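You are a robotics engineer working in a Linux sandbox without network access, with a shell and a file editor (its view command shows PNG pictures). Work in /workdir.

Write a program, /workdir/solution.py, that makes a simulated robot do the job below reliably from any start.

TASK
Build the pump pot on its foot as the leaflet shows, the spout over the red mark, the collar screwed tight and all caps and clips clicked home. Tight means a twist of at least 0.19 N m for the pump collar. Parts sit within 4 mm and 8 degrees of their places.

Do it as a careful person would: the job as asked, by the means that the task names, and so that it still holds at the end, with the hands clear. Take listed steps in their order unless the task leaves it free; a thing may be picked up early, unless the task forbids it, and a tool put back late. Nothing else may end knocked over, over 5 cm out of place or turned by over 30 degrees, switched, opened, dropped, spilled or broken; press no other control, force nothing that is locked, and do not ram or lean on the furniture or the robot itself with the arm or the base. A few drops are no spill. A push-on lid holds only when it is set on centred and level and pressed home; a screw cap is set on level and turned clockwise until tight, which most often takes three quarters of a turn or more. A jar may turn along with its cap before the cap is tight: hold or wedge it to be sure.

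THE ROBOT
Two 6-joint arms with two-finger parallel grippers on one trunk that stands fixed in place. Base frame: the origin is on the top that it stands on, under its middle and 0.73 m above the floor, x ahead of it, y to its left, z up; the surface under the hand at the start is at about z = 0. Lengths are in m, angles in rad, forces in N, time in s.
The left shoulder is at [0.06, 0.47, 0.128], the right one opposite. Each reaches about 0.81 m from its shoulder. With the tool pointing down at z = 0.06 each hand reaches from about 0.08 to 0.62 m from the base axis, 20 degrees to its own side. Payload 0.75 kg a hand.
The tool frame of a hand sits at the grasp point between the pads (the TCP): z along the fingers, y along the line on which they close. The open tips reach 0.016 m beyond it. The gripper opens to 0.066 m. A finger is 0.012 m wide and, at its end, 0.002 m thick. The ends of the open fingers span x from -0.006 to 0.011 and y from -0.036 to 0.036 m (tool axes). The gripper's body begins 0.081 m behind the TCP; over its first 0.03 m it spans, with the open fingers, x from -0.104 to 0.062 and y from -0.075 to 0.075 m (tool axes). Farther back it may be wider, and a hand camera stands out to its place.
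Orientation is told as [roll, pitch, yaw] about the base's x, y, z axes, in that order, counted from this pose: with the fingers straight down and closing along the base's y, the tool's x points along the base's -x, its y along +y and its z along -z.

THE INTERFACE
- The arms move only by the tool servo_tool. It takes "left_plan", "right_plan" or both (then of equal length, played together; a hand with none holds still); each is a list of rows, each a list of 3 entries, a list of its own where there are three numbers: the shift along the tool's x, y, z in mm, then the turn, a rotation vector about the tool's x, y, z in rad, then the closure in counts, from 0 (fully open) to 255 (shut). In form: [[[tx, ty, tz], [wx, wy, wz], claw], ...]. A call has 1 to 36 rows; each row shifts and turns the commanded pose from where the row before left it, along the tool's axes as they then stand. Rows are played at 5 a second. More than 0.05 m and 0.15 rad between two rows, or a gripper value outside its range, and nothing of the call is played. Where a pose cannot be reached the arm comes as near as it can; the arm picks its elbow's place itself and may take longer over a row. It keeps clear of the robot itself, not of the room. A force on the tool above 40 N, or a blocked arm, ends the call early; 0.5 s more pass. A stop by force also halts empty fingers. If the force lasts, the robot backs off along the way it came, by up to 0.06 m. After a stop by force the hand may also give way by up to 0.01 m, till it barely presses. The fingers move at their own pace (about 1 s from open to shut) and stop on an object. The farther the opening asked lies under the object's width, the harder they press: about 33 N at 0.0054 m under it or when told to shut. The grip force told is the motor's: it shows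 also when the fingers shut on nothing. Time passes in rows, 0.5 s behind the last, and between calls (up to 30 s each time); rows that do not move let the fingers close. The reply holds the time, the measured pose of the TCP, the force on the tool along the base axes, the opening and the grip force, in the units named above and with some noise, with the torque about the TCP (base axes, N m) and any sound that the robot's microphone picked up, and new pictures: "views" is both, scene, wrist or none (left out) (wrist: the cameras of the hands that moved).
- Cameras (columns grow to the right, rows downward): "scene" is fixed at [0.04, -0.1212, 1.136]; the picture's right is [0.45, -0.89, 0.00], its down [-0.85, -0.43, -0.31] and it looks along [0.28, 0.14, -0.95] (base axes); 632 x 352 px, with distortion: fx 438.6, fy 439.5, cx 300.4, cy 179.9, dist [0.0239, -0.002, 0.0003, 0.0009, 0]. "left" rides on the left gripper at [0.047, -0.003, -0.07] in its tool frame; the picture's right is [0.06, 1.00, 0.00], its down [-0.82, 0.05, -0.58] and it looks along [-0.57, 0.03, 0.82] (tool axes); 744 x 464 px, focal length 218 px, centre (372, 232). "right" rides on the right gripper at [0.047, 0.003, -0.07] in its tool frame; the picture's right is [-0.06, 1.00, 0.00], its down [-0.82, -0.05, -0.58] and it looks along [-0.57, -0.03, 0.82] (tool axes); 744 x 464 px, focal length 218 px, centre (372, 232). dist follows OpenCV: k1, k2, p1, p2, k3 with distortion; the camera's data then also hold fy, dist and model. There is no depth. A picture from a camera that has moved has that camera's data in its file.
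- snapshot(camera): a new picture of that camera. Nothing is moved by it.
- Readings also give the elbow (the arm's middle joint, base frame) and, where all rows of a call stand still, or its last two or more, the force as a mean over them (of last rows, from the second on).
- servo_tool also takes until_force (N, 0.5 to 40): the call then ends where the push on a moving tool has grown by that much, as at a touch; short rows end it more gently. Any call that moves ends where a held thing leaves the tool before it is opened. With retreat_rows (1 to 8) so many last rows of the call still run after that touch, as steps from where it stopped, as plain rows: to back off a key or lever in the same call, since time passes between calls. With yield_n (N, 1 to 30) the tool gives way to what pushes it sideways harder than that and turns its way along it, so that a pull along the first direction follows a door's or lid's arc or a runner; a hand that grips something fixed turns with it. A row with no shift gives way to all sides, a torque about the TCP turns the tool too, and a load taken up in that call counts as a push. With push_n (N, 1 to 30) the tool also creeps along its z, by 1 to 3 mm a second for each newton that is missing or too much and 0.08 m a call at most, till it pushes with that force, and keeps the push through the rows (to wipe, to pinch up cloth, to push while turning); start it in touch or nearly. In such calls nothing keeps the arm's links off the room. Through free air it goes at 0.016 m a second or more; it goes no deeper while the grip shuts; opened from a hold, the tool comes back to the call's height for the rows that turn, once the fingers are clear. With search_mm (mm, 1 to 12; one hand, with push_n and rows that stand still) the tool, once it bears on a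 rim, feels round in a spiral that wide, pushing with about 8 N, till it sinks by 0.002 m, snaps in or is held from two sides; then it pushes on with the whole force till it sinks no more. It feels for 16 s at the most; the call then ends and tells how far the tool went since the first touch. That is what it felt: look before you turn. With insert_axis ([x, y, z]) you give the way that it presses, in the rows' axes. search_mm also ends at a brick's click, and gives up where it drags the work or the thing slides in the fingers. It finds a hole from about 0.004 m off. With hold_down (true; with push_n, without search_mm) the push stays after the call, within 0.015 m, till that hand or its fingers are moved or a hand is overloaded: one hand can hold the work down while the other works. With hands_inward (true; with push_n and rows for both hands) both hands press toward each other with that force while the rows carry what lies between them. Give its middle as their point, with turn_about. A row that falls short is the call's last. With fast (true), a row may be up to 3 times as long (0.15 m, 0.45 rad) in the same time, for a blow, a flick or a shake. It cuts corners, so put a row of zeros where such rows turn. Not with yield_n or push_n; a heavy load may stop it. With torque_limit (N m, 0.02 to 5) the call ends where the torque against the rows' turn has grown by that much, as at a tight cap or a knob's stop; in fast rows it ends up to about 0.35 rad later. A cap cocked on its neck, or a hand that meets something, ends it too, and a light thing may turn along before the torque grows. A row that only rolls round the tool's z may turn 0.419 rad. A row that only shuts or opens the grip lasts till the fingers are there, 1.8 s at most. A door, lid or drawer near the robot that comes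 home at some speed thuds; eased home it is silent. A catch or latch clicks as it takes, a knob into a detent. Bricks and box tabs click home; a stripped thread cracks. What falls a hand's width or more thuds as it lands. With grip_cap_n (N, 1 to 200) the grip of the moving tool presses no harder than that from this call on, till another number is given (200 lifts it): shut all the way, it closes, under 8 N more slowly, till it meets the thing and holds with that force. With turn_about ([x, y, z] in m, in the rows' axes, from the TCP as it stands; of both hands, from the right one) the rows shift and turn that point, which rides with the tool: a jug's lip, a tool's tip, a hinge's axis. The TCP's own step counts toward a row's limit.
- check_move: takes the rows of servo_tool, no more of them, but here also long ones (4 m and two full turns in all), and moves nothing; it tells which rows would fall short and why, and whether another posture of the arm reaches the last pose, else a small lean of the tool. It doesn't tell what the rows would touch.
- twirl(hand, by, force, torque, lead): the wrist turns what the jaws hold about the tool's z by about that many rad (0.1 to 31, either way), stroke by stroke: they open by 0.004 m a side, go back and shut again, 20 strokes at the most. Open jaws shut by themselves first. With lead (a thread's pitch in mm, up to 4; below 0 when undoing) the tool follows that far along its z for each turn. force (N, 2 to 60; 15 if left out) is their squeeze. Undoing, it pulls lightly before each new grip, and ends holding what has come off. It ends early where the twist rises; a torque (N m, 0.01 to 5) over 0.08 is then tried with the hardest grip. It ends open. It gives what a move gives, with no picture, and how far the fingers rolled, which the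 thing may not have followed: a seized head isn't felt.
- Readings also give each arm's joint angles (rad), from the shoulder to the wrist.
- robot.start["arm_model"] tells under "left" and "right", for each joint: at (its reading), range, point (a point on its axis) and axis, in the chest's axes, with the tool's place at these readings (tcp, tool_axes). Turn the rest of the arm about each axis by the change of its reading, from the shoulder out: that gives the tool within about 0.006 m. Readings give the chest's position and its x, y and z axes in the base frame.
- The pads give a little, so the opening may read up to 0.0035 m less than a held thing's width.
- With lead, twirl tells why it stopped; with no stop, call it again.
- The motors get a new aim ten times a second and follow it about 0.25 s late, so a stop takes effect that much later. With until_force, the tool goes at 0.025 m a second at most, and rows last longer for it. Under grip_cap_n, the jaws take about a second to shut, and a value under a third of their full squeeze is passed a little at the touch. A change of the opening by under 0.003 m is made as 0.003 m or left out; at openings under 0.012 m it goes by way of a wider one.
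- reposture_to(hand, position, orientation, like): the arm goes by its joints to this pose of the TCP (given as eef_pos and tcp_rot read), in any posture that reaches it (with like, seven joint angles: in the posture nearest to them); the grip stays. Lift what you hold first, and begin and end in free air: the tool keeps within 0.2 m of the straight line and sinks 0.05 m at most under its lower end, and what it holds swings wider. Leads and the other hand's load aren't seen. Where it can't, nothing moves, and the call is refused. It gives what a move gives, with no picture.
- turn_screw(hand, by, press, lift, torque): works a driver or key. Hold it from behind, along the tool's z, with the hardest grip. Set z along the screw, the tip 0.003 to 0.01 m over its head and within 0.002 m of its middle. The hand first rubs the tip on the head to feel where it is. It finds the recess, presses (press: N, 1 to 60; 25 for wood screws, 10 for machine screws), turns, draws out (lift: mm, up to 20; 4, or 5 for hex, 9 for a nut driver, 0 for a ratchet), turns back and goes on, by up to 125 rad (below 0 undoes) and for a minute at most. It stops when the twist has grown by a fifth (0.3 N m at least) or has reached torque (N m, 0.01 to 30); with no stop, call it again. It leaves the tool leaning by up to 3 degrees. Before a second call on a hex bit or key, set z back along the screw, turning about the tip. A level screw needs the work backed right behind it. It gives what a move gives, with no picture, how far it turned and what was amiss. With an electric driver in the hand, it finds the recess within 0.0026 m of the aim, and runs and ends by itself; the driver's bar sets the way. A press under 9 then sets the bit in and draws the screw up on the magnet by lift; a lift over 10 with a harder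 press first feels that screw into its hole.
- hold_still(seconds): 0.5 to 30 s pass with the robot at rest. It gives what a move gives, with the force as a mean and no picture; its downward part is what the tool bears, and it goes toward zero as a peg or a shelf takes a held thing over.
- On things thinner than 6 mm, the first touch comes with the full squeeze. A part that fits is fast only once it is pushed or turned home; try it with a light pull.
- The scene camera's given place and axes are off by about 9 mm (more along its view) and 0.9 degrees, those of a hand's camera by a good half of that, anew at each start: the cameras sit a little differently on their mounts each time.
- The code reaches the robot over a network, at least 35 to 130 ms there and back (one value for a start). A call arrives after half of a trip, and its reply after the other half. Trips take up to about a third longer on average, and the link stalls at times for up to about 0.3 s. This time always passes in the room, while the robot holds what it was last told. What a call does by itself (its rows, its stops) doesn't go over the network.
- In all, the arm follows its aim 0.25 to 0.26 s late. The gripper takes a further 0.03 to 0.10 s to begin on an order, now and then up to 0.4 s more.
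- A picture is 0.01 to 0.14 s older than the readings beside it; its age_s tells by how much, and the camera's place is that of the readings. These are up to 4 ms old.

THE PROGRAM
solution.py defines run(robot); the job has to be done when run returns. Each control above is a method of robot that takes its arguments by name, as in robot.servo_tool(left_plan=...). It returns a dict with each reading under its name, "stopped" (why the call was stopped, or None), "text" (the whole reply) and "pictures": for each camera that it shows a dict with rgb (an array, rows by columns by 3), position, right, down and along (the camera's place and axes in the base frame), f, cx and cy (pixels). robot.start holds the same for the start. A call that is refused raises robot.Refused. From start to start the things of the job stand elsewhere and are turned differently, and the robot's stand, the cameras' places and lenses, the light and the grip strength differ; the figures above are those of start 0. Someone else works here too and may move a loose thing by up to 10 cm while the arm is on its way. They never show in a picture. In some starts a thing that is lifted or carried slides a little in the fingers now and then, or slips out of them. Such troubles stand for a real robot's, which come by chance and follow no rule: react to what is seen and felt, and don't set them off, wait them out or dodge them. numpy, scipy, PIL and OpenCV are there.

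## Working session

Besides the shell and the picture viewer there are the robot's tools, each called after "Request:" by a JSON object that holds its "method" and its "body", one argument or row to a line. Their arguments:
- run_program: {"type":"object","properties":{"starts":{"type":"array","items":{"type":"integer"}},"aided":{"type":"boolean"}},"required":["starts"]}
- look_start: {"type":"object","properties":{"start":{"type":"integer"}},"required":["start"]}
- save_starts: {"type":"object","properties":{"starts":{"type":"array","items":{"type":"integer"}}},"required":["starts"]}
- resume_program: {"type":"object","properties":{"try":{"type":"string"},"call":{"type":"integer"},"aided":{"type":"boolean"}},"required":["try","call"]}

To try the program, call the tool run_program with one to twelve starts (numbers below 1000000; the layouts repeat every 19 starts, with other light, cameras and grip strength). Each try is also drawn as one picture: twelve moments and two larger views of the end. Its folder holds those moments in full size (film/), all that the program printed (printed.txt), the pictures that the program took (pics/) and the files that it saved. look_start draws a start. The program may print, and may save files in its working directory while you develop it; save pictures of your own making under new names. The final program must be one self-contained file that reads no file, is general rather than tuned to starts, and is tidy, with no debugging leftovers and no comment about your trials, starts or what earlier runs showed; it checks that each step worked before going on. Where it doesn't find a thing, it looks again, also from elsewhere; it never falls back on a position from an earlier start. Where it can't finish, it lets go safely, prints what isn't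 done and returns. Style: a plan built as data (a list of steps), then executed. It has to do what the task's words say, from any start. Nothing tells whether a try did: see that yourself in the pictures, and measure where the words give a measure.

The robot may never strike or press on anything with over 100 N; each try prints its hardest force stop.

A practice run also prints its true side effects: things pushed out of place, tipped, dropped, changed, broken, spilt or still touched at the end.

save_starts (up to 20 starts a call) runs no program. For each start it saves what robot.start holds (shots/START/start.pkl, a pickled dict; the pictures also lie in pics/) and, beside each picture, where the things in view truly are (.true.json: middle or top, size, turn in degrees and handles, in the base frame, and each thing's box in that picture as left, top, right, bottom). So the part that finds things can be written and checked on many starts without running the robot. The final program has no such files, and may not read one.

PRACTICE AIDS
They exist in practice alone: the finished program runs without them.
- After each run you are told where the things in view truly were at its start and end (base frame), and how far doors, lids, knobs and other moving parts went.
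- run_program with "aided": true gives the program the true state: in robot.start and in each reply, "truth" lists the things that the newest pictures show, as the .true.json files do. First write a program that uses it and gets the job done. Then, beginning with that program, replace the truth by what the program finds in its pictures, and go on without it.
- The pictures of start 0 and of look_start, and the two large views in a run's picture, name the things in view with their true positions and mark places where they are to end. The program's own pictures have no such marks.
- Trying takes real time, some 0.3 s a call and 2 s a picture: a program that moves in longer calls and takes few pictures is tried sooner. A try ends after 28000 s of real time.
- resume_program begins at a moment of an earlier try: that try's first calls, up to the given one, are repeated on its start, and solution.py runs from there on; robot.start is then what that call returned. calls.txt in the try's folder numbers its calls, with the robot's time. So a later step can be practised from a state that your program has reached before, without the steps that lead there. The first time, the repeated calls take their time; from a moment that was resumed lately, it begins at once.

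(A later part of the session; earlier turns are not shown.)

```bash
cd /workdir && cat src/s4_arm.py src/s5_plan.py
```

```text
# ---------------------------------------------------------------- the arms

UPPER_ARM, UPPER_BEND, FOREARM, HAND = np.hypot(0.3, 0.06), np.arctan2(0.06, 0.3), 0.3, 0.2
JOINT_LOW = np.array([-2.9, -1.7, 0.42, -2.93, 0.22, -2.93])        # the wrist is never straightened
JOINT_HIGH = np.array([2.9, 1.15, 3.0, 2.93, 2.08, 2.93])
STIFFNESS = np.array([170.0, 230.0, 300.0, 60.0, 80.0, 20.0])                       # N m / rad
FRICTION = np.array([1.5, 16, 5.5, 1.5, 5, 2]) / 1000       # how far a moving joint lags behind its aim
SAG = np.array([0, -5, 0, 2, 0, 0]) / 1000
NEAR_ENOUGH = np.array([1.5, 4, 3, 3, 3, 4]) / 1000
SHUT, EMPTY = 255, 0.0013        # the closure of a grip, and the width under which it holds nothing
ROLL_PITCH_YAW_ZERO = np.diag([-1.0, 1.0, -1.0])


def hand_balls(width):
    """Balls (x, y, z, radius) that fill the hand, with the room that each piece of it is to be given."""
    balls = [(x, y, z, 0.008) for x in (-0.012, 0.011) for y in np.linspace(-0.071, 0.071, 10) for z in (-0.079, -0.091)]
    balls += [(0.047, 0, -0.079, 0.019), (-0.085, 0, -0.114, 0.035), (-0.05, 0, -0.118, 0.027), (-0.028, 0, -0.086, 0.02),
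              (-0.016, 0, -0.116, 0.034), (-0.01, 0, -0.157, 0.046), (0, 0, -0.2, 0.047)]
    for back in (0.002, 0.007, 0.014, 0.024, 0.038, 0.054, 0.07, 0.083):
        inner, outer = 0.07 * back, min(0.44 * back + 0.0005, 0.028)
        radius = (outer - inner) / 2
        low, high = max(-0.0021 - 0.36 * back, -0.029), min(0.0083 + 0.24 * back, 0.026)
        balls += [(x, side * (width / 2 + inner + radius), 0.016 - back, radius + 0.03 * back)
                  for side in (-1, 1) for x in np.linspace(low + radius, high - radius, 3)]
    return np.array(balls)


class Arm:
    """One arm. Its joint angles q are those that it reads; poses are true ones, by way of the calibration."""

    def __init__(self, robot, side):
        self.robot, self.side = robot, side
        self.sign = -1 if side == "left" else 1
        self.shoulder = np.array([0.06, -0.47 * self.sign, 0.128])
        self.home = np.array([0.0, -0.35, 1.75, 0.0, 1.55, 0.0])
        self.errors = np.zeros(17)      # joint offsets, tilt and shift of the base, turn and shift of the camera
        self.sag, self.way = SAG.copy(), np.zeros(6)
        self.read(robot.start)
        self.aim, self.claw = self.q.copy(), 0
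        self.mount = inv(self.links(self.q)[2]) @ camera_pose(robot.start["pictures"][side])
        self.table = None               # the colour of the table to its camera
        self.clicks = 0                 # how many were heard while it moved, less the pops of clips that came apart
        self.barred = []                # postures that it could not be taken to
        self.adrift = False             # whether it has been stopped since its aim was last known exactly

    # ---- kinematics

    def links(self, q):
        """The poses of upper arm, forearm and tool of an arm without errors."""
        q = np.moveaxis(q, -1, 0)
        upper = shift(*self.shoulder) @ turn(Z, self.sign * q[0]) @ turn(Y, q[1])
        fore = upper @ shift(0.06, 0, 0.3) @ turn(Y, q[2])
        wrist = turn(Z, self.sign * q[3]) @ turn(Y, q[4]) @ turn(Z, self.sign * q[5])
        return upper, fore, fore @ shift(z=FOREARM) @ wrist @ shift(z=HAND)

    def solve(self, T):
        """The joint angles of an arm without errors; NaN where T is out of reach."""
        wrist = T[..., :3, 3] - T[..., :3, 2] * HAND - self.shoulder
        heading = np.arctan2(wrist[..., 1], wrist[..., 0])
        cosine = ((wrist ** 2).sum(-1) - UPPER_ARM ** 2 - FOREARM ** 2) / (2 * UPPER_ARM * FOREARM)
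        bend = np.arccos(np.clip(cosine, -1, 1))
        lean = (np.arctan2(norm(wrist[..., :2]), wrist[..., 2])
                - np.arctan2(FOREARM * np.sin(bend), UPPER_ARM + FOREARM * np.cos(bend)))
        M = turn(Y, -lean - bend) @ turn(Z, -heading) @ T
        roll = self.sign * np.arctan2(M[..., 1, 2], M[..., 0, 2])
        spin = self.sign * np.arctan2(M[..., 2, 1], -M[..., 2, 0])
        q = np.stack([self.sign * heading, lean - UPPER_BEND, bend + UPPER_BEND, roll,
                      np.arccos(np.clip(M[..., 2, 2], -1, 1)), spin], -1)
        return np.where((abs(cosine) < 1)[..., None], q, np.nan)

    def base(self, errors):
        return shift(*self.shoulder) @ twist(np.r_[errors[6:8], 0, errors[8:11]]) @ shift(*-self.shoulder)

    def tool(self, q=None, errors=None):
        q, errors = self.q if q is None else q, self.errors if errors is None else errors
        return self.base(errors) @ self.links(q + errors[:6])[2]

    def lens(self, errors=None):
        """The camera in the tool's frame."""
        return self.mount @ twist((self.errors if errors is None else errors)[11:])

    def joints(self, T):
        """The joint angles that bring the tool to T; NaN where there are none."""
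        q = self.solve(inv(self.base(self.errors)) @ T) - self.errors[:6]
        return np.where(((q > JOINT_LOW) & (q < JOINT_HIGH)).all(-1)[..., None], q, np.nan)

    def balls(self, q, in_hand):
        """The middles and radii of balls that fill the arm and those given in the tool's frame."""
        upper, fore, tool = (self.base(self.errors) @ link for link in self.links(q + self.errors[:6]))
        on_upper = np.array([(0, 0, 0.12, 0.05), (0, 0, 0.19, 0.045), (0, 0, 0.25, 0.045), (0, 0, 0.3, 0.05)])
        on_fore = np.c_[np.zeros((6, 2)), np.linspace(0, 0.25, 6), (0.06, 0.05, 0.04, 0.04, 0.045, 0.045)]
        sets = ((upper, on_upper), (fore, on_fore), (tool, in_hand))
        middles = [balls[:, :3] @ np.swapaxes(T[..., :3, :3], -1, -2) + T[..., None, :3, 3] for T, balls in sets]
        return np.concatenate(middles, -2), np.concatenate([balls[:, 3] for _, balls in sets])

    def give(self, point, wrench):
        """How far the aim has to lie beyond the joints for the tool to exert a torque and force at a point."""
        T = self.tool()
        motions = [untwist(shift(*-point) @ self.tool(self.q + step) @ inv(T) @ shift(*point)) / 1e-4
                   for step in np.eye(6) * 1e-4]
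        return np.array(motions) @ wrench / STIFFNESS

    # ---- motion

    def read(self, reply):
        rotation = Rotation.from_euler("xyz", reply[self.side + "_tcp_rot"]).as_matrix() @ ROLL_PITCH_YAW_ZERO
        coarse = np.array(reply[self.side + "_joint angles"])[[0, 1, 3, 4, 5, 6]]
        fine = self.solve(pose(rotation, reply[self.side + "_eef_pos"]))
        self.q = fine if abs(fine - coarse).max() < 0.03 else coarse
        self.width = reply[self.side + "_width"]
        self.force = np.array(reply[self.side + "_force"])
        self.torque = np.array(reply[self.side + "_ft_torque"])

    def play(self, aims, again=4, **options):
        """Sends the motors through a list of joint aims, one row each unless they lie too far apart."""
        qs = [self.aim]
        for aim in aims:
            step = abs(aim - qs[-1])
            count = int(max(step.sum() / 0.14, step @ [0.8, 0.8, 0.5, 0.2, 0.2, 0] / 0.048)) + 1
            move = untwist(inv(self.links(qs[-1])[2]) @ self.links(aim)[2])
            if norm(move[:3]) < 0.145 and norm(move[3:]) < 0.048 and step.max() < 0.16:
                count = 1
            qs.extend(np.linspace(qs[-1], aim, count + 1)[1:])
        poses = self.links(np.array(qs))[2]
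        moves = [untwist(inv(a) @ b) for a, b in zip(poses, poses[1:])]
        rows = [[(move[3:] * 1000).tolist(), move[:3].tolist(), self.claw] for move in moves]
        for first in range(0, len(rows), 36):
            plan = {self.side + "_plan": rows[first:first + 36]}
            if len(rows) > 4 and "hand would fall short" in self.robot.check_move(**plan)["text"]:
                self.barred.append(qs[-1])
                raise NoWay(f"the {self.side} arm cannot go that way")
            reply = self.robot.servo_tool(**plan, **options)
            self.read(reply)
            self.aim = qs[min(first + 36, len(rows))]
            self.clicks += sum(line.count("snap") + line.count("click") - line.count("pop")
                               for line in reply["text"].splitlines() if line.startswith("heard"))
            if reply["stopped"]:
                self.aim, self.adrift = self.q.copy(), True
                if "left the tool" not in reply["text"] or not again:
                    self.barred.append(self.q)
                    raise Trouble(f"the {self.side} arm was stopped: {reply['stopped']}")
                self.play([self.aim], again // 2)       # a soft part may only seem to have left: the width tells
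                return self.play(qs[min(norm(qs - self.q).argmin() + 1, len(rows)):], again - 1, **options)
            if "out of reach" in reply["text"] or abs(self.q - self.aim).max() > 0.15:
                self.aim, self.adrift = self.q + self.sag + self.way * FRICTION, True
                self.barred.append(self.q)
                raise Trouble(f"the {self.side} arm did not get where it was sent")
            if self.claw == SHUT and self.width < EMPTY:
                self.claw -= 1
                raise Trouble(f"the {self.side} hand is empty")
        return reply

    def travel(self, waypoints, pace=1.0):
        """Goes through joint angles, gently at both ends, leading each joint by the lag of its friction."""
        path = np.vstack([np.linspace(a, b, 21)[:-1] for a, b in zip([self.q] + waypoints, waypoints)] + waypoints[-1:])
        tools = self.links(path)[2]
        effort = np.maximum(norm(np.diff(tools[:, :3, 3], axis=0)) / 0.04, norm(np.diff(path, axis=0)) / 0.13) / pace
        done = np.r_[0, np.cumsum(effort + 1e-9)]
        count = int(done[-1] + min(done[-1] * 2, 3)) + 1
        speed = np.minimum(np.minimum(np.arange(count) + 1, np.arange(count, 0, -1) * 0.7), 3)
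        marks = np.cumsum(speed) / speed.sum() * done[-1]
        qs = np.array([np.interp(marks, done, column) for column in path.T]).T
        aims = []
        for before, q in zip(np.vstack([self.q, qs]), qs):
            self.way = np.where(abs(q - before) > NEAR_ENOUGH / count, np.sign(q - before), self.way)
            aims.append(q + self.sag + self.way * FRICTION)
        self.play(aims)

    def learn(self, wanted, gain):
        self.sag = np.clip(self.sag + gain * np.clip(wanted - self.q, -0.008, 0.008), SAG - 0.035, SAG + 0.035)

    def reach(self, T):
        q = self.joints(T)
        if np.isnan(q).any():
            raise NoWay(f"the {self.side} arm cannot reach that far")
        return q

    def glide(self, T, pace=0.5):
        """Moves the tool to T along a straight line."""
        start = self.tool()
        move = untwist(inv(start) @ T)
        count = int(max(norm(move[3:]) / 0.015, norm(move[:3]) / 0.1)) + 1
        qs = [self.reach(start @ twist(move * (k + 1) / count)) for k in range(count)]
        if abs(np.diff([self.q] + qs, axis=0)).max() > 0.8:
            raise NoWay(f"the {self.side} wrist would have to swing round")
        self.travel(qs, pace)
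        self.learn(qs[-1], 0.3)

    def nudge(self, T, gain=0.5, beyond=0.0):
        """One small step toward T; in free air it learns how the joints sag."""
        wanted = self.reach(T)
        moving = abs(wanted - self.q) > NEAR_ENOUGH
        self.way = np.where(moving, np.sign(wanted - self.q), self.way)
        self.play([wanted + self.sag + self.way * FRICTION + beyond])
        self.learn(wanted, gain * (moving | (FRICTION < 0.003)))

    def settle(self, T, point=PAD, within=0.0005, tries=8):
        """Nudges till a point of the tool lies where it does at T."""
        for attempt in range(tries):
            now = self.tool()
            miss = apply(T, point) - apply(now, point)
            if max(norm(miss * [1, 1, 0.4]), 0.06 * norm(untwist(inv(now) @ T)[:3])) < within * (1 + attempt / 8):
                break
            self.nudge(T)

    def relax(self):
        """Stays where it is, and pushes no more."""
        self.play([self.q + self.sag + self.way * FRICTION])

    def regain(self):
        """After a stop, it is not known just where the motors aim: this sets their aim anew."""
        T = self.links(self.q + SAG)[2]
        angles = Rotation.from_matrix(T[:3, :3] @ ROLL_PITCH_YAW_ZERO).as_euler("xyz")
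        with suppress(self.robot.Refused):
            reply = self.robot.reposture_to(hand=self.side, position=T[:3, 3].tolist(), orientation=angles.tolist(),
                                            like=np.insert(self.q, 2, 0).tolist())
            self.aim, self.sag, self.adrift = self.q + SAG, SAG.copy(), False
            self.read(reply)

    def jaws(self, width, squeeze=200):
        self.claw = int(np.clip(round(SHUT * (1 - width / FULL_OPEN)), 0, SHUT))
        self.play([self.aim], grip_cap_n=squeeze)


# ---------------------------------------------------------------- where things are, and ways between them

BACK_OFF = 0.055        # how far behind a grasp the hand comes in from and goes back to
RISE = 0.04             # from how high a part is set down on the table
ROOMY = 0.016           # how much wider than a part the fingers come in
PALM_ROOM = 0.19        # how far the robot keeps a hand from the foot of its own arm
STROKE = 5              # the length of a stroke round the collar, in 24ths of a turn
MAST = Shape([(0, 0), (50, 0), (50, 50), (42, 62), (38, 105), (0, 105)],
             [box(-26, 26, -26, 26, 95, 96) + box(-260, -100, -60, 60, 699, 700)])
ARM_BASE = Shape([(0, 0), (105, 0), (105, 22), (75, 22), (75, 85), (62, 185), (0, 185)])
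LEAFLET = Shape(blocks=[[(x, y, z) for x, z in ((-7, 117), (-7, 140), (150, 400), (210, 400), (210, 117)) for y in (-231, 231)]])
ROOM = Shape(blocks=[box(205, 400, -1200, 1200, 0, 900), box(95, 210, -600, 560, 0, 80), box(-70, 210, -1200, -655, 0, 450),
                     box(-700, 0, -1200, -745, 0, 300), box(-195, -135, -750, -660, 0, 145),
                     box(-700, 210, 600, 1200, 0, 60), box(-260, 210, 620, 1200, 0, 260),
                     box(-700, 210, 760, 1200, 0, 450)])      # wall, cartons and the neighbours' things, from the shelf
UNSEEN = Shape(blocks=[box(-100, 900, -900, 900, 0, 150), box(-100, 900, 660, 900, 0, 450), box(-100, 900, -900, -660, 0, 450),
                       [(x, y, z) for x, z in ((470, 140), (620, 400), (900, 400), (900, 140)) for y in (-300, 400)]])


@dataclass
class Hold:
    """A way to hold a part at one place."""
    arm: Arm
    grasp: np.ndarray       # the tool in the part's frame
    width: float
    cost: float
    alike: np.ndarray       # the part as the hand takes it, in the frame of the part as it lies
    room: float             # how much wider than the part the fingers come in


def opening_for(width, room):
    return min(width + room, FULL_OPEN)


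def best_of(costs, count):
    """The indices of the lowest finite costs."""
    return [np.unravel_index(k, costs.shape) for k in costs.argsort(None)[:count] if np.isfinite(costs.flat[k])]


class Scene:
    def __init__(self, arms):
        self.arms = arms
        self.at = {}        # the pose of each thing that is known and in no hand
        self.held = {}      # arm: (name of the part, the tool in the part's frame)
        self.room = [(UNSEEN, shift())]
        self.pot = ["foot"]     # the parts that have been put together
        self.doubts = set()     # the things that may not be where they are thought to be
        self.slack = 0.0        # how much of the room that a hand is given round a grasp may be done without

    def other(self, arm):
        return self.arms[arm is self.arms[0]]

    def things(self, but=()):
        return [(PARTS[name].shape, T) for name, T in self.at.items() if name not in but]

    def fixtures(self):
        bases = [(ARM_BASE, shift(*(arm.shoulder + arm.errors[8:11])[:2])) for arm in self.arms]
        return bases + [(MAST, shift())] + self.room

    def add_to_pot(self, name, T):
        self.at[name] = T
        self.pot += [name] * (name not in self.pot)

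    def move_pot(self, motion):
        for name in self.pot:
            self.at[name] = motion @ self.at[name]

    def load(self, arm):
        """Balls in the tool's frame for the hand as it is, with what it holds."""
        balls = hand_balls(arm.width)
        if arm in self.held:
            name, grasp = self.held[arm]
            points = apply(inv(grasp), PARTS[name].shape.points)
            balls = np.vstack([balls, np.c_[points, np.zeros(len(points))]])
        return balls

    def clearance(self, arm, q, in_hand, things=None, mind_other=True, most=0.03):
        """The gap between an arm and all else for each row of joint angles, as far as it is under most."""
        middles, radii = arm.balls(q, in_hand)
        gaps = np.minimum(middles[..., 2] - radii, most)
        gaps[:, :4] = most
        corner0, corner1 = middles.min((0, 1)), middles.max((0, 1))
        for shape, T in self.fixtures() + (self.things() if things is None else things):
            middle = apply(T, shape.middle)
            if norm(middle - np.clip(middle, corner0, corner1)) < shape.radius + most + 0.06:
                local = apply(inv(T), middles)
                near = np.maximum(shape.low - local, local - shape.high).max(-1) < radii + most
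                near[:, :4] &= shape is not ARM_BASE
                gaps[near] = np.minimum(gaps[near], shape.distance(local[near]) - radii[np.nonzero(near)[1]])
        own = norm(middles[:, 10:, None] - middles[:, None, :3]).min(-1) - radii[10:] - 0.04
        gaps[:, 10:] = np.minimum(gaps[:, 10:], own)
        palm = (arm.tool(q) @ (-0.013, 0, -0.074, 1))[:, :3] - arm.shoulder * [1, 1, 0.48]
        gaps[:, 0] = np.minimum(np.hypot(norm(palm[:, :2]), np.maximum(palm[:, 2], 0)) - PALM_ROOM, most)
        if mind_other:
            other = self.other(arm)
            centres, sizes = other.balls(other.q, self.load(other))
            near = norm(centres - np.clip(centres, corner0, corner1)) < sizes + most + 0.06
            for centre, size in zip(centres[near], sizes[near]):
                gaps = np.minimum(gaps, norm(middles - centre) - radii - size)
        return gaps.min(1)

    def route(self, arm, goal, margin=0.02):
        """Waypoints from where the arm is to the goal that keep clear of everything: ways grow from both ends."""
        in_hand = self.load(arm)
        ends = np.array([arm.q, goal])
        end_gaps, end_tools, care = self.clearance(arm, ends, in_hand), arm.tool(ends), 1.0

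        def has_room(qs):
            away = norm(arm.tool(qs)[:, None, :3, 3] - end_tools[:, :3, 3])
            needed = np.minimum((end_gaps - 0.002 + 0.15 * care * away).min(1), margin * (0.4 + 0.6 * care))
            return self.clearance(arm, qs, in_hand) > needed

        def is_clear(a, b):
            path = np.linspace(a, b, int(abs(a - b) @ [3, 3, 2, 1, 1, 1] / 0.15) + 3)
            return all(has_room(path[k::3]).all() for k in range(3))

        if is_clear(*ends):
            return [goal]
        ways = [[arm.q]], [[goal]]
        for attempt in range(500):
            wild, care = min(attempt / 40, 1.0), np.clip(1.5 - attempt / 120, 0.1, 1)
            own, others = ways[::1 if attempt % 2 else -1]
            way = own[int(len(own) * RANDOM.uniform() ** 0.6)]
            T = arm.tool(way[-1])
            moves = (UP * RANDOM.uniform(0, 0.12, (12, 1)) + RANDOM.normal(0, 0.05 * wild, (12, 3))
                     + unit((arm.shoulder - T[:3, 3]) * [1, 1, 0]) * RANDOM.uniform(0, 0.1 * wild, (12, 1)))
            vias = arm.joints(np.array([shift(*move) @ T for move in moves * RANDOM.uniform(0.3, 1.2)]))
            if RANDOM.uniform() < 0.4 * wild:
                toward = arm.home if RANDOM.uniform() < 0.5 else others[0][0]
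                vias = way[-1] + (toward - way[-1]) * RANDOM.uniform(0, 1, (12, 6)) * RANDOM.uniform(0.2, 1)
            vias = vias[np.isfinite(vias).all(1)]
            via = next((via for via in vias[has_room(vias)][:2] if is_clear(way[-1], via)), None) if len(vias) else None
            if via is None:
                continue
            own.append(way + [via])
            for other in sorted(others, key=lambda other: norm(other[-1] - via))[:2]:
                if is_clear(via, other[-1]):
                    path = (own[-1] + other[::-1])[::1 if attempt % 2 else -1]
                    for k in range(len(path) - 2, 0, -1):
                        if is_clear(path[k - 1], path[k + 1]):
                            del path[k]
                    return path[1:]
        raise NoWay(f"the {arm.side} arm has no free way")

    def way_out(self, arm):
        """Where the hand has most room to go with what it has just picked up: straight up, or back as it came."""
        T, back = arm.tool(), -arm.tool()[:3, 2]
        moves = [unit(UP + back * share) * 0.035 for share in (0, 1, 4)]
        qs = [arm.joints(np.array([shift(*move * share) @ T for share in (0.4, 0.7, 1)])) for move in moves]
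        gaps = [-1 if np.isnan(q).any() else self.clearance(arm, q, self.load(arm), most=0.015).sum() for q in qs]
        return shift(*moves[np.argmax(gaps)]) @ T

    def go(self, arm, q):
        arm.travel(self.route(arm, q), 0.7 if arm in self.held else 1.0)
        if arm.adrift:
            arm.regain()

    def park(self, arm):
        if abs(arm.q - arm.home)[:3].max() > 0.1:
            self.go(arm, arm.home)

    def rate(self, arm, tools, width, way, things, slack=0.0):
        """The cost of each tool pose, with the ways from it back along the fingers and by the given shift."""
        flat = tools.reshape(-1, 4, 4)
        qs = arm.joints(np.array([flat, flat @ shift(z=-BACK_OFF), shift(*way) @ flat, flat @ shift(z=-0.02),
                                  shift(z=way[2] / 2) @ flat]))
        q = qs[0]
        spare = np.minimum(qs - JOINT_LOW, JOINT_HIGH - qs)
        strain = (3 * np.exp(-(qs[..., 4] / 0.3) ** 2) + 5 * np.exp(-spare[..., 2] / 0.17)
                  + 4 * np.exp(-spare.min(-1) / 0.05)).max(0)
        cost = strain + 0.15 * q[:, 3] ** 2 + 0.04 * q[:, 5] ** 2 + 5 * np.maximum(abs(qs - q).max((0, 2)) - 0.6, 0)
        cost += sum(5 * (norm(q - barred) < 0.4) for barred in arm.barred)
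        cost, gap = np.nan_to_num(cost, nan=np.inf), np.full(len(q), np.inf)
        for station in qs:
            live = np.isfinite(cost) & (gap > 0)
            if live.any():
                gap[live] = np.minimum(gap[live], self.clearance(arm, station[live], hand_balls(width), things, False,
                                                                 0.012) + slack + self.slack)
        return np.where(gap > 0, cost + 0.004 / (abs(gap) + 0.002), np.inf).reshape(tools.shape[:-2])

    def rate_grasps(self, arm, name, T, way, room, alike=np.eye(4)):
        """The cost of each grasp of a part at T, with the fingers that much wider than the part."""
        part = PARTS[name]
        costs = np.empty(part.grasps.shape[:2])
        things = self.things([name]) + [(part.shape, T)]
        for width in np.unique(part.widths):
            kinds = part.widths == width
            costs[kinds] = self.rate(arm, T @ alike @ part.grasps[kinds], opening_for(width, room), way, things)
        return costs + 0.6 * part.slants[:, None] ** 2

    def best_hold(self, name, arm, taking, setting=np.zeros((1, 1)), alike=np.eye(4), room=ROOMY):
        """The cheapest grasp that does at both ends, by their costs."""
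        part = PARTS[name]
        total = taking + (setting if part.keyed else setting.min(1, keepdims=True))
        kind, spin = np.unravel_index(total.argmin(), total.shape)
        return Hold(arm, part.grasps[kind, spin], part.widths[kind], total[kind, spin], alike, room)

    def turned_to_suit(self, arm, goal, way):
        """The goal of the held part, turned about its axis as suits the arm best."""
        name, grasp = self.held[arm]
        part = PARTS[name]
        goals = goal @ turn(Z, np.arange(1 if part.keyed else part.spins) * 2 * np.pi / part.spins)
        costs = self.rate(arm, goals @ grasp, opening_for(arm.width, 0.006), way, self.things(), 0.003)
        if not np.isfinite(costs.min()):
            raise NoRoom(f"the hand has no room to set the {name} down")
        moves = np.array([untwist(inv(arm.tool()) @ T) for T in goals @ grasp])
        return goals[(costs + 20 * norm(moves[:, :3]) * (norm((arm.tool() @ inv(grasp) - goal)[:2, 3]) < 0.02)).argmin()]

    def lying_on(self, name):
        """The loose part, if any, that lies across this one."""
        shape = PARTS[name].shape
        for other, T in self.at.items():
            if other != name and other not in self.pot and PARTS[other].pinches and name not in self.pot:
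                points = apply(T, PARTS[other].shape.wire(0.005))
                if T[:3, 2] @ UP < 0.9 and min(shape.distance(apply(inv(shift(z=z) @ self.at[name]), points)).min()
                                               for z in (0.005, 0.01, 0.02)) < 0:
                    return other
        return None

    def screwing_holds(self):
        """A grasp on the tower, and one on the collar for the other hand from which it is free to make a stroke."""
        shoulder, collar = self.at["shoulder"], self.at["collar"]
        tower, part, pairs = PARTS["tower"], PARTS["collar"], []
        for arm in self.arms:
            helper = self.other(arm)
            holding = self.rate(helper, shoulder @ tower.grasps, FULL_OPEN, UP * 0, self.things())
            turning = self.rate_grasps(arm, "collar", collar, UP * 0.02, 0.006)
            turning = np.max([np.roll(turning, k, 1) for k in range(STROKE + 1)], 0)
            for kind, spin in best_of(turning, 12):
                grasps = part.grasps[kind, np.arange(spin, spin - STROKE - 1, -1)]
                qs = arm.joints(collar @ grasps)
                if not abs(np.diff(qs, axis=0)).max() < 0.8:
                    continue
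                middles, radii = arm.balls(qs, hand_balls(FULL_OPEN))
                for index in best_of(holding, 30):
                    centres, sizes = helper.balls(helper.joints(shoulder @ tower.grasps[index]), hand_balls(FULL_OPEN))
                    gap = (norm(middles[:, :, None] - centres) - radii[:, None] - sizes).min()
                    if gap > 0.004:
                        pairs.append((turning[kind, spin] + holding[index] + 0.02 / gap,
                                      Hold(helper, tower.grasps[index], tower.widths[0], 0, np.eye(4), ROOMY),
                                      Hold(arm, grasps[0], part.widths[0], 0, np.eye(4), ROOMY)))
        if not pairs:
            raise Trouble("the hands have no room to screw the collar on")
        return min(pairs, key=lambda pair: pair[0])[1:]

    def free_spots(self, name, rest, count):
        """Poses in which the part can be put on the table, with room round it, where both arms reach."""
        part = PARTS[name]
        spots = np.c_[RANDOM.uniform((0.12, -0.3), (0.42, 0.3), (600, 2)), np.full(600, 0.006)]
        angles = RANDOM.uniform(0, 2 * np.pi, 600)
        outline = apply(rest, part.shape.points[::len(part.shape.points) // 40 + 1])
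        points = (outline @ turn(Z, -angles)[:, :3, :3] + spots[:, None]).reshape(-1, 3)
        room = np.full(len(points), 0.05)
        for shape, T in self.fixtures() + self.things([name]):
            near = norm(points - apply(T, shape.middle)) < shape.radius + 0.05
            room[near] = np.minimum(room[near], shape.distance(apply(inv(T), points[near])))
            if shape.radius < part.shape.radius:
                room.reshape(600, -1)[norm(spots - T[:3, 3]) < norm(outline[:, :2]).max()] = 0
        room = room.reshape(600, -1).min(1)
        order = np.argsort(0.06 * abs(spots[:, 1]) - room + RANDOM.uniform(0, 0.02, 600))
        return [shift(*spots[k, :2]) @ turn(Z, angles[k]) @ rest for k in order if room[k] > 0.01][:count]

    def next_move(self, name, stages, goal=None, ways=None):
        """How to take a part, and where to set it down if it has no goal or no one grasp brings it there.

        The list of stages gathers the places that lead on to the goal: (place, costs of the grasps, further cost).
        """
        part, starts = PARTS[name], []
        for alike in (np.eye(4),) + part.alike:
            room = ROOMY + 2 * norm(apply(alike, UP * part.shape.high[2])[:2])
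            starts += [(arm, alike, room, 40 * (room - ROOMY)
                        + self.rate_grasps(arm, name, self.at[name], UP * part.rise, room, alike)) for arm in self.arms]

        def best_of_stages(starts):
            return min(((hold.cost * (1 if stop is None else 0.5) + further, hold, stop)
                        for arm, alike, room, first in starts for stop, costs, further in stages
                        for hold in [self.best_hold(name, arm, first, costs[arm], alike, room)]),
                       key=lambda move: move[0], default=(np.inf, None, None))

        if goal is not None and not stages:
            stages.append((None, {arm: self.rate_grasps(arm, name, goal, way, 0.008) + part.weak
                                  for arm, way in ways.items()}, 0))
        for good_enough in (4.5, 12, 1e9) if not part.tippy or self.slack > 0.005 else ():
            for rest in part.rests:
                for spot in self.free_spots(name, rest, 16) if best_of_stages(starts)[0] > good_enough else []:
                    there = {arm: self.rate_grasps(arm, name, spot, UP * RISE, ROOMY) for arm in self.arms}
                    onward = best_of_stages([(arm, np.eye(4), ROOMY, there[arm]) for arm in self.arms])[0]
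                    if goal is None or np.isfinite(onward):
                        stages.append((spot, there, 1 + (0 if goal is None else onward)))
        cost, hold, stop = best_of_stages(starts)
        if not np.isfinite(cost):
            self.slack += 0.002
            raise Trouble(f"no hand can take the {name}")
        return hold, stop
```

```bash
cd /workdir && ./lg 038_start7 60 118 a | cut -c1-220 | tail -70; python t31.py seal 038 | cut -c1-200
```

```text
[62 92] find shelf m0.52 c0.63 [567.9 159.8 67.7] tilt 0 
[62 92] find neck seal m0.74 c0.96 [131.9 -280. 3.8] tilt 0 [0.132, -0.281, 0.004]
[62 92] find liner seat m0.85 c0.96 [475.8 298.1 10.8] tilt 0 [0.477, 0.298, 0.012]
[62 92] find trim band m0.82 c0.86 [136.3 630.7 7.8] tilt 0 [0.139, 0.631, 0.008]
[62 92] find press cap m0.75 c0.94 [561.8 -199.7 7.1] tilt 0 
[62 92] find ball ring m0.78 c0.92 [160.3 214.8 4.1] tilt 0 [0.161, 0.215, 0.004]
[62 92] find pivot cap m0.85 c0.72 [91.7 181. 7.6] tilt 0 [0.092, 0.181, 0.008]
[62 92] find foot m0.74 c0.92 [342.4 195.9 15.8] tilt 0 [0.344, 0.195, 0.016]
[62 92] find push plate m0.72 c0.96 [448.6 -61.5 14.2] tilt 0 [0.449, -0.062, 0.014]
[62 92] find bottom pan m0.80 c0.88 [290.2 385.3 14.2] tilt 0 [0.292, 0.386, 0.014]
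[62 92] find shoulder m0.64 c0.81 [177. -36.7 41.5] tilt 0 [0.178, -0.037, 0.041]
[62 92] find bellows m0.68 c0.86 [354.2 -209.5 14.2] tilt 0 [0.355, -0.21, 0.014]
[62 92] find collar m0.65 c0.97 [316.8 -336. 10.6] tilt 0 [0.317, -0.337, 0.011]
[62 92] find handle holder m0.71 c0.73 [459.7 185.6 16.7] tilt 0 
[62 92] find glass liner m0.65 c0.98 [453.3 433.7 66.4] tilt 0 [0.455, 0.433, 0.067]
[62 92] find steel jacket m0.72 c0.98 [486.5 577.1 52.8] tilt 90 [0.488, 0.577, 0.054]
[62 92] find riser stand m0.67 c0.98 [447.7 25.4 34.8] tilt 0 
[62 92] find riser tube m0.74 c0.79 [380.6 -142.4 14.2] tilt 81 [0.38, -0.143, 0.015]
[62 92] find spout m0.82 c0.91 [185.6 81.5 6.9] tilt 90 [0.186, 0.082, 0.007]
[62 92] find spring m0.63 c0.95 [482.2 -182.6 13.6] tilt 0 [0.482, -0.183, 0.014]
[62 92] == checkpoint 0 TRUE [344. 195. 16.]
[62 92] ===== 1 neck seal hook 0
[62 92] next_move neck seal right w3 cost 1.5 pitch 7 stop [285.6 33.6]
[66 129] approach neck seal m0.58 c0.94 n287 moved [0. 0. -0.]° [0.1 -0.1 0.3]mm mid [132.1 -280.8 4.3] tilt 0.0 true [132. -281. 4.] 0 -40.0
[71 133] approach neck seal m0.58 c0.95 n313 moved [0. 0. 0.]° [-0.1 -0. 0.1]mm mid [132. -280.8 4.4] tilt 0.1 true [132. -281. 4.] 0 -40.0
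[81 143] take neck seal hand m0.61 c0.95 n314 moved [0.2 0.7 -0.1]° [-0.1 0.8 -0.2]mm mid [130.3 -278.9 53.6] tilt 0.7 true [131. -279. 53.] 1 -40.0
[84 153] put_down neck seal hand m0.47 c0.92 n313 moved [0.3 0.6 0.1]° [0.1 -0. 0.2]mm mid [284. 33.7 38.3] tilt 0.6 true [285. 34. 39.] 1 73.0
[87 157] at [-1.2 -0.6 -0.4] 0.6° F [1.8 7.2 3.2] w5.9
[88 158] at [-1. -0.2 -0.4] 0.2° F [0.3 3.4 6.6] w5.9
[88 158] lower 3 [-1. -0.2 -0.4] F [0.3 3.4 6.6]
[93 163] put_down neck seal m0.54 c0.94 n280 moved [-0.1 0.2 -0. ]° [0.1 0.7 0.2]mm mid [284.7 33.9 4.2] tilt 0.2 true [285. 34. 4.] 0 73.0
[93 163] next_move neck seal left w3 cost 1.5 pitch 0 stop None
[101 182] approach neck seal m0.68 c0.95 n326 moved [-0.1 0.3 -0. ]° [0.1 -0.3 -0. ]mm mid [284.9 33.5 4.2] tilt 0.5 true [285. 34. 4.] 0 73.0
[109 189] approach neck seal m0.71 c0.95 n360 moved [-0. -0. 0.]° [0.3 0.2 0.1]mm mid [285.2 33.7 4.3] tilt 0.4 true [285. 34. 4.] 0 73.0
[116 195] >> stopped in row 3 (left hand): the held thing left the tool; the commanded pose is now the measured one
[117 196] !! TRIAL trouble 0 the left hand is empty [0.284, 0.033, 0.004] 0
038_start0 tipz 1.1 bias -0.3 h 3.6 tip@175.2 open +0.0 | => z131. t23 | tipz 6.1 bias -0.6 h -1.1 tip@175.5 open -0.4 | => z116. t0
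038_start1 tipz 0.3 bias -0.4 h 4.4 tip@175.2 open +0.0 | => z116. t0
038_start14 tipz 3.9 bias -0.8 h -0.8 tip@173.6 open +0.2 | => z131. t23 | tipz 3.9 bias -0.8 h 0.9 tip@175.3 open -0.2 | => z116. t0
038_start2 tipz 3.4 bias 1.4 h 1.7 tip@175.6 open +0.0 | => z116. t0
038_start3 tipz 2.4 bias 1.8 h 1.2 tip@174.1 open -0.2 | => z127. t10
038_start33 tipz 5.1 bias 0.6 h 0.1 tip@175.7 open -0.4 | => z116. t0
038_start4 tipz 3.2 bias 0.5 h 1.4 tip@175.1 open +0.0 | => z116. t0
038_start5 tipz 4.5 bias -0.3 h 0.0 tip@175.0 open +0.1 | => z116. t0
038_start6 tipz 1.8 bias 0.4 h 3.1 tip@175.4 open +0.2 | => z116. t0
038_start7 
038_start8 
038_start9 tipz 3.5 bias 0.2 h 0.7 tip@174.7 open -0.1 | => z130. t19 | tipz 5.1 bias 0.6 h -0.1 tip@175.5 open -0.1 | => z116. t0
```

```bash
cd /workdir && cat src/s2_parts.py && cat src/dbg.py
```

```text
# ---------------------------------------------------------------- the parts

PAD = np.array([0.003, 0.0, 0.012])     # the point of the tool, just behind the fingertips, that a pinch is made at
FULL_OPEN = 0.0659
FINGER_ENDS = np.array([(-2.1, 0, 16), (8.3, 0, 16), (-5.7, 0, 4), (10.7, 0, 4)]) / 1000       # their corners


@dataclass
class Part:
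    """A thing on the table. It stands on z = 0 of its own frame as it will stand in the pot."""
    shape: Shape
    colour: str
    pinches: tuple = ()     # (pose in the part with y along the closing line, width, pitches about that line)
    spins: int = 24         # in how many directions about its z it can be pinched
    keyed: bool = False     # whether its turn about z matters in the pot
    squeeze: float = 200    # the most force that it is held with; little for what is soft
    rests: tuple = (np.eye(4),)     # the poses in which it can lie on the table
    fallen: tuple = ()      # those in which it may lie besides, after a fall
    cues: tuple = ()        # what it is looked for by, besides its colour
    alike: tuple = ()       # other poses that it can be taken in: end for end, or leant over by the closing fingers
    rise: float = 0.012     # how far it is lifted straight up
    weak_pinches: tuple = ()        # those that only do to move it to a better place
    tippy: bool = False     # whether it is stood on the table only as a last resort
    key: str = ""           # the colour of its blocks, if only they show how it is turned
    grooved: bool = False   # whether only its grooves tell which end is its top

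    def __post_init__(self):
        spun = turn(Z, np.arange(self.spins) * 2 * np.pi / self.spins)
        kinds = [(at, width, pitch) for at, width, pitches in [*self.pinches, *self.weak_pinches]
                 for pitch in np.radians(pitches)]
        self.grasps = np.array([spun @ at @ turn(Y, np.pi + pitch) @ shift(*-PAD) for at, _, pitch in kinds])
        self.widths = np.array([width for _, width, _ in kinds])
        self.slants = np.array([pitch for _, _, pitch in kinds])
        self.weak = np.where(np.arange(len(kinds)) < sum(len(pinch[2]) for pinch in self.pinches), 0, np.inf)[:, None]


def across(z, diameter, most=45):
    return [(shift(z=z / 1000), diameter / 1000, range(-most, most + 1, 15))]


def by_wall(z, radius, pitches=(-30, -15, 0, 15, 30)):
    return [(shift(0, side * radius / 1000, z / 1000), 0.003, pitches) for side in (-1, 1)]


def spout_sides(y, z):
    """Pinches across the spout; the steeper ones lie higher, so that no corner of a fingertip comes lower."""
    return [(shift(0, y / 1000, (z + 0.035 * abs(pitch)) / 1000) @ turn(Z, side * np.pi / 2), 0.0134, [pitch])
            for side in (-1, 1) for pitch in (-45, -30, -18, -12, -6, 0, 6, 12, 18, 30, 45)]


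def hoop(inner, outer, height):
    return [(inner, 0), (outer - 0.7, 0), (outer, 0.9), (outer, height - 1), (outer - 0.8, height), (inner, height)]


def lying(height, lean, along):
    """The pose of a part whose z leans by so many degrees, with the point so far along it at that height."""
    return shift(z=height / 1000) @ turn(Y, np.radians(lean)) @ shift(z=-along / 1000)


def end_for_end(height):
    return (shift(z=height / 1000) @ turn(X, np.pi),)


def mirrored(*blocks):
    return [[(side * x, y, z) for x, y, z in block] for block in blocks for side in (-1, 1)]


FOOT = Shape([(0, 0), (60, 0), (60, 6.5), (59.2, 7.6), (12, 7.6), (12, 13), (10.5, 14.5), (4.9, 14.5), (4.9, 29.7),
              (3.5, 31.5), (0, 31.5)], [[(x, y, z) for x, y in ((-11, -58), (11, -58), (0, -72)) for z in (0, 8)]])
PAN = Shape([(5.5, 0), (57.3, 0), (58, 1), (58, 27), (57.3, 28), (56, 28), (54.7, 26.5), (54.7, 4), (5.5, 4)])
LINER = Shape([(0, 0), (20.9, 0), (32.6, 8.4), (40.9, 17.6), (43.8, 29.4), (43.8, 86), (40.9, 98.6), (33.8, 108.6),
               (21, 113.4), (21, 133.7), (17.1, 133.7), (17.1, 108.6), (0, 108.6)])
SHOULDER = Shape([(55, 0), (58, 0), (58, 19.3), (56.4, 22.5), (28.2, 22.5), (28.2, 82.2), (25.9, 82.2), (25.9, 22.5),
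                  (21.2, 22.5), (21.2, 19.5), (55, 19.5)],
                 mirrored(box(7.8, 10.7, -52.4, -31.1, 22.5, 31.2), box(35.7, 39, -10.5, 10.5, 22.5, 34.8),
                          box(49.1, 52.4, -10.5, 10.5, 22.5, 34.8), box(39, 49.1, 7.8, 10.5, 22.5, 34.8),
                          box(39, 49.1, -10.5, -7.8, 22.5, 34.8)))
RISER = Shape([(0, 0), (4, 0), (4, 104.7), (12.7, 104.7), (16, 108.1), (16, 119.1), (23.3, 119.1), (23.3, 132.2),
               (22.4, 133), (0, 133)])
SPOUT = Shape(blocks=[prism([(26.7, 0), (26.7, 18.5), (-12, 18.5), (-26.7, 7.1), (-26.7, 0)], 6.7)])
BELLOWS = Shape([(11.9, 0), (23, 0), (24.5, 1.5), (24.5, 25.5), (23.6, 27.7), (13.4, 27.7), (11.9, 26)])
SPRING = Shape([(8.3, 0.7), (9.1, 0.7), (10.3, 1.9), (10.3, 25.1), (9.1, 26.3), (8.3, 26.3)])
PLATE = Shape([(0, 0), (24.7, 0), (24.7, 3.7), (15, 3.7), (15, 26.1), (13.5, 27.7), (0, 27.7)])
COLLAR = Shape([(29, 0), (31.9, 0), (31.9, 8.7), (27.9, 11.2), (27.9, 21.3), (15.6, 21.3), (15.6, 19), (26, 19),
                (29, 9)])
PRESS_CAP = Shape([(0, 0), (20.9, 0), (20.9, 11.4), (18.4, 13.7), (0, 13.7)])
HANDLE = Shape(blocks=mirrored(box(39.4, 48.9, -6.1, 6.1, 0, 115.6))
               + [prism([(-6.1, 115.6), (6.1, 115.6), (6.1, 126), (4.1, 128), (-4.1, 128), (-6.1, 126)], 48.9)])
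HOLDER = Shape(blocks=[box(-57.9, 57.9, -19.8, 19.8, 0, 7)]
               + mirrored(box(30.3, 57.9, 8.3, 17.7, 7, 33), box(30.3, 57.9, -17.7, -8.3, 7, 33)))
STAND = Shape([(0, 0), (35.6, 0), (35.6, 7.5), (34.6, 8.5), (11, 8.5), (11, 68.3), (10, 69.3), (6.6, 69.3),
               (4.6, 67.3), (4.6, 8.5), (0, 8.5)])

SHELF = Shape(blocks=[box(0, 12, -224, 224, 124, 136), box(24, 90, -218, -206, 0, 124), box(24, 90, 206, 218, 0, 124)])

JACKET_PINCHES = [(shift(-way * aside, side * 0.0527, z), 0.003, [way * pitch]) for way in (-1, 1) for side in (-1, 1)
                  for aside, z, pitch in ((0.004, 0.122, 38), (0.007, 0.126, 47), (0.008, 0.1285, 55))]
JACKET_PINCHES += [(end_for_end(130)[0] @ at, *rest) for at, *rest in JACKET_PINCHES + by_wall(116, 52.7)]
RISER_PINCHES = [(shift(z=z), 0.008, (-135, -120, -105, -90, -75, -60, -45, 45, 60, 75, 90, 105, 120, 135)) for z in (0.09, 0.055)]
SPOUT_PINCHES = [(turn(Z, half) @ shift(0.0038 * np.sin(np.radians(pitch)), 0, 0.0048 + 0.0038 * np.cos(np.radians(pitch))),
                   0.0534, [pitch]) for half in (0, np.pi) for slant in (30, 38, 45, 52, 60, 120, 128, 135, 142, 150)
                 for pitch in (-slant, slant)]
SPOUT_PINCHES += [(shift(0, 0.004, 0.0092) @ turn(Y, side * np.pi / 2) @ turn(Z, half * np.pi / 2) @ shift(z=0.002), 0.0185,
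                   (-60, -52, -45, -38, -30, -15, 0, 15, 30, 38, 45, 52, 60)) for side in (-1, 1) for half in (-1, 1)]
SPOUT_PINCHES += spout_sides(-4, 11.5)

PARTS = {
    "foot": Part(FOOT, "black", keyed=True, key="red"),
    "ball ring": Part(Shape(hoop(12.6, 28, 8)), "yellow", across(6.5, 56, 30)),
    "bottom pan": Part(PAN, "cream", by_wall(14, 56.1)),
    "pivot cap": Part(Shape(hoop(0, 9, 16)), "gold", across(9, 18, 90), fallen=(lying(9, 90, 8),)),
    "liner seat": Part(Shape([(9.7, 0), (29, 0), (29, 22.8), (9.7, 17.8)]), "orange", across(14, 58), squeeze=9),
    "glass liner": Part(LINER, "metal", across(121, 42, 90), fallen=(lying(43.8, 90, 60),)),
    "steel jacket": Part(Shape([(51.3, 0), (54, 0), (54, 130), (51.3, 130)]), "metal", by_wall(116, 52.7),
                         rests=(np.eye(4), lying(54, 90, 65)), grooved=True, cues=("bright",),
                         weak_pinches=JACKET_PINCHES),
    "trim band": Part(Shape(hoop(55, 58.3, 16)), "red", by_wall(14.5, 56.6, (-15, 0, 15))),
    "neck seal": Part(Shape(hoop(22.4, 27.8, 8)), "blue", by_wall(9, 25.1, (-15, -7, 0, 7, 15))),
    "shoulder": Part(SHOULDER, "cream", across(66, 56.4), keyed=True, key="cream"),
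    "riser tube": Part(RISER, "black", across(127, 46.6, 90), weak_pinches=RISER_PINCHES, rests=(lying(13.6, 80.8, 67),), cues=("metal",)),
    "spout": Part(SPOUT, "black", spout_sides(7, 17), weak_pinches=SPOUT_PINCHES, spins=1, keyed=True,
                  rests=(np.eye(4), lying(6.7, 90, 9), lying(6.7, -90, 9)), fallen=(lying(9.25, 180, 9.25),)),
    "bellows": Part(BELLOWS, "white", across(23, 49, 90), squeeze=12, fallen=(lying(24.5, 90, 14),)),
    "spring": Part(SPRING, "metal", across(21, 21.4, 90), fallen=(lying(10.7, 90, 13.5),), alike=end_for_end(27)),
    "push plate": Part(PLATE, "tan", across(20, 30)),
    "collar": Part(COLLAR, "black", across(16.5, 60, 30)),
    "press cap": Part(PRESS_CAP, "red", across(7.5, 41.8)),
    "handle": Part(HANDLE, "black", [(shift(z=0.123), 0.0122, range(-60, -14, 5))], spins=2, rise=0.034, tippy=True,
                   alike=tuple(shift(z=0.013) @ turn(X, lean) @ shift(z=-0.013) for lean in (-0.11, 0.11))),
    "handle holder": Part(HOLDER, "wood", spins=2),
    "shelf": Part(SHELF, "wood"),
    "riser stand": Part(STAND, "metal"),
    "tower": Part(SHOULDER, "cream", [(shift(z=0.055), 0.0564, (-90, -80, -70, 70, 80, 90))]),
}


# ======== development harness
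import pickle, os, time, sys, traceback
np.set_printoptions(precision=1,suppress=True,linewidth=200)
NAMES={'turntable foot':'foot','wide glass liner':'glass liner','pump bellows':'bellows','pump spring':'spring','pot shoulder':'shoulder','pouring spout':'spout','pump collar':'collar','carrying handle':'handle','handle rest':'handle holder','tube stand':'riser stand'}
class Spy:
    def __init__(s,r,n=0): LOGF[0]=open('log.txt','w');s.r=r;s.start=r.start;s.Refused=r.Refused;s.n=n;s.clock=r.start.get('clock',0);s.truth={};s.seen=set();s.note(r.start)
    def note(s,d):
        if d.get('truth'): s.seen=set()
        for t in d.get('truth') or []:
            o=s.truth.get(NAMES.get(t['name'],t['name']))
            if o and SPY[0] and norm(np.array(o['centre'])-t['centre'])>.012 and (max(o['centre'][2],t['centre'][2])<.03 or t['name'] in('wide glass liner','pot shoulder','carrying handle','tube stand','steel jacket') and t['centre'][2]<.075) and abs(o['centre'][2]-t['centre'][2])<.003: log('MOVED',t['name'],o['centre'],t['centre'])
            s.truth[NAMES.get(t['name'],t['name'])]=t;s.seen.add(NAMES.get(t['name'],t['name']))
    def __getattr__(s,k):
        def f(**kw):
            assert s.clock<LIMIT[0],'dev time limit';assert not os.path.exists('/workdir/STOP'),'dev stop';d=getattr(s.r,k)(**kw);s.n+=1;s.clock=d.get('clock',s.clock);s.note(d)
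            for l in d['text'].split('\n'):
                if not l.startswith(('left_','right_','chest','clock','left joints','right joints','taken','stops so','every row')) and l.strip(): log('  >>',l[:200])
            return d
        return f
LIMIT=[2300];SPY=[None];LOGF=[None]
def log(*a): _print('[%d %.0f]'%(SPY[0].n,SPY[0].clock) if SPY[0] else '',*a,flush=True,file=LOGF[0] or sys.stdout)
_print=print
def print(*a,**k):
    _print(*a,**k)
    if SPY[0]: log('!!',*a)
def dmm(T): x=untwist(T);return '%s° %smm'%(np.degrees(x[:3]),x[3:]*1e3)
def nameof(shape): return next((n for n,p in PARTS.items() if p.shape is shape),'?')
def overlay(v,shape,Ts,others=(),n=300,half=None):
    P=apply(Ts[-1],shape.middle);a=P-v.T[:3,3];D=norm(a);a=a/D;r=unit(np.cross(v.T[:3,1],a));d=np.cross(a,r);half=half or min(shape.radius*1.25+.008,D*1.3)
    uu,vv=np.meshgrid(*[np.linspace(-half,half,n)]*2);m=v.project(P+uu[...,None]*r+vv[...,None]*d).astype('f')
    im=np.ascontiguousarray((255*(cv2.remap(v.rgb,m[...,0],m[...,1],cv2.INTER_CUBIC)[...,::-1]/255.)**.65).astype('uint8'))
    for T,c in zip(Ts[::-1],((0,255,0),(255,0,255))):
        Xp=v.outline(shape,T,others,max(3,half/D*v.f/14))[0]-v.T[:3,3]
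        for w in (np.c_[Xp@r,Xp@d]/(Xp@a)[:,None]*D/half+1)/2*(n-1): cv2.circle(im,tuple((np.clip(w,-99,999)*16).astype(int).tolist()),13,c,-1,cv2.LINE_AA,4)
    return im
def vsave(v):
    if not hasattr(v,'tag'):
        v.tag='%04d'%SPY[0].n+'_%d'%FITS[0];cv2.imwrite('fits/v%s.png'%v.tag,v.rgb)
    return dict(tag=v.tag,f=v.f,centre=v.centre,side=v.arm.side,q=v.q,width=v.width,balls=v.balls,errors=v.arm.errors,mount=v.arm.mount,table=v.arm.table)
_match=match;FITS=[0];QUIET=[0]
def match(shape,colour,T,views,spread,frame=None,others=()):
    r=_match(shape,colour,T,views,spread,frame,others)
    if QUIET[0] or not SPY[0]: return r
    n=nameof(shape);t=SPY[0].truth.get(n) if n in SPY[0].seen else None;FITS[0]+=1;tag='%04d_%03d_%s'%(SPY[0].n,FITS[0],n.replace(' ',''))
    F=pose(position=apply(T,shape.middle)) if frame is None else frame;who=[f.name for f in traceback.extract_stack() if f.name in('approach','take','sight','check_home','put_down','align','bring_fingers')][-1:]
    log('fit',*who,n,'hand' if frame is not None else '','m%.2f c%.2f n%d'%(r.match,r.colour,r.count),'moved',dmm(inv(F)@r.T@inv(T)@F),'mid',apply(r.T,shape.middle)*1e3,'tilt %.1f'%np.degrees(tilt_of(r.T)),*(['true',np.array(t['centre'])*1e3,t['tilt'],t['yaw']] if t else []))
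    os.makedirs('fits',exist_ok=True)
    for k,v in enumerate(views[-1:]):
        im=overlay(v,shape,[r.T],others);cv2.putText(im,tag+' %.2f'%r.quality,(2,12),0,.42,(0,0,255));cv2.imwrite('fits/%s.jpg'%tag,im)
    pickle.dump((n,T,[vsave(v) for v in views],spread,frame,[(nameof(s),a) for s,a in others],r.T,t),open('fits/%s.pkl'%tag,'wb'))
    return r
def hush(cls,name):
    f=getattr(cls,name)
    def g(*a,**k):
        QUIET[0]+=1
        try: return f(*a,**k)
        finally: QUIET[0]-=1
    setattr(cls,name,g)
hush(Eyes,'survey');hush(Eyes,'review');hush(Eyes,'find_again')
def trace(cls,name,show=lambda *a,**k:''):
    f=getattr(cls,name)
    def g(*a,**k):
        r=f(*a,**k)
        if SPY[0]: log(name,show(r,*a,**k))
        return r
    setattr(cls,name,g)
trace(Scene,'next_move',lambda r,s,n,*a,**k:'%s %s w%.0f cost %.1f pitch %.0f stop %s'%(n,r[0].arm.side,r[0].width*1e3,r[0].cost,np.degrees(np.pi-tilt_of(r[0].grasp)),None if r[1] is None else r[1][:2,3]*1e3))
trace(Eyes,'find',lambda r,s,n,*a,**k:'%s m%.2f c%.2f %s tilt %.0f %s'%(n,r.match,r.colour,apply(r.T,PARTS[n].shape.middle)*1e3,np.degrees(tilt_of(r.T)),SPY[0].truth.get(n,{}).get('centre','')))
trace(Eyes,'review',lambda r,s,*a:s.scene.doubts or '')
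trace(Arm,'jaws',lambda r,s,*a,**k:'%s %.1f'%(s.side,s.width*1e3))
trace(Arm,'settle',lambda r,s,T,point=PAD,*a,**k:str((apply(s.tool(),point)-apply(T,point))*1e3)+' %.1f°'%np.degrees(norm(untwist(inv(T)@s.tool())[:3])))
_play=Arm.play;WATCH=[None]
def play(s,aims,*a,**k):
    r=_play(s,aims,*a,**k)
    if WATCH[0]: G,g=WATCH[0];log('   at',(apply(s.tool(),g)-apply(G,g))*1e3,'%.1f°'%np.degrees(norm(untwist(inv(G)@s.tool())[:3])),'F',s.force,'w%.1f'%(s.width*1e3))
    return r
Arm.play=play
_lower=Job.lower
def lower(s,arm,T,point,force,*a,**k):
    WATCH[0]=(T,point)
    try: r=_lower(s,arm,T,point,force,*a,**k)
    finally: WATCH[0]=None
    log('lower',force,(apply(arm.tool(),point)-apply(T,point))*1e3,'F',arm.force);return r
Job.lower=lower
_check=Job.check_home
def check_home(s,step,arm):
    try: _check(s,step,arm)
    except Trouble as e:
        t=SPY[0].truth.get(step.part);G=s.place_of(step);m=apply(G,PARTS[step.part].shape.middle)
        if t and abs(t['centre'][2]-m[2])<.004 and norm(np.array(t['centre'])-m)<.015:
            print('FALSE ALARM',e);s.scene.add_to_pot(step.part,G);s.scene.doubts.discard(step.part)
        else: raise
Job.check_home=check_home
def save(job,tag):
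    sc=job.scene;S=dict(n=SPY[0].n,at=sc.at,pot=sc.pot,doubts=sc.doubts,held={a.side:v for a,v in sc.held.items()},arms=[{k:v for k,v in a.__dict__.items() if k!='robot'} for a in sc.arms])
    pickle.dump(S,open('ck_%s.pkl'%tag,'wb'));log('== checkpoint',tag,*(['TRUE',*[np.array(SPY[0].truth[n]['centre'])*1e3 for n in sc.pot[-1:] if n in SPY[0].truth]]))
def restore(robot,path):
    S=pickle.load(open(path,'rb'));SPY[0]=Spy(robot,S['n']);job=Job.__new__(Job);arms=[]
    for d in S['arms']: a=Arm.__new__(Arm);a.__dict__.update(d);a.robot=SPY[0];arms.append(a)
    sc=job.scene=Scene(arms);job.eyes=Eyes(sc);job.failures=0;sc.at,sc.pot,sc.doubts=S['at'],S['pot'],S['doubts'];sc.room=[(ROOM,sc.at['shelf']),(LEAFLET,sc.at['shelf'])]
    sc.held={a:S['held'][a.side] for a in arms if a.side in S['held']};return job
def devrun(robot,ck=None,first=0,last=99):
    if ck: job=restore(robot,ck)
    else: SPY[0]=Spy(robot);job=Job(SPY[0])
    try:
        for k,step in list(enumerate(PLAN))[first:last+1]:
            log('=====',k,step.action,step.part)
            if not job.carry_out(step): print('GAVE UP',k,step.action,step.part);break
            save(job,k)
        else: print('BUILT','owed',job.clicks_owed(PLAN[-1]))
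        job.finish()
    except Exception: log(traceback.format_exc());raise
```

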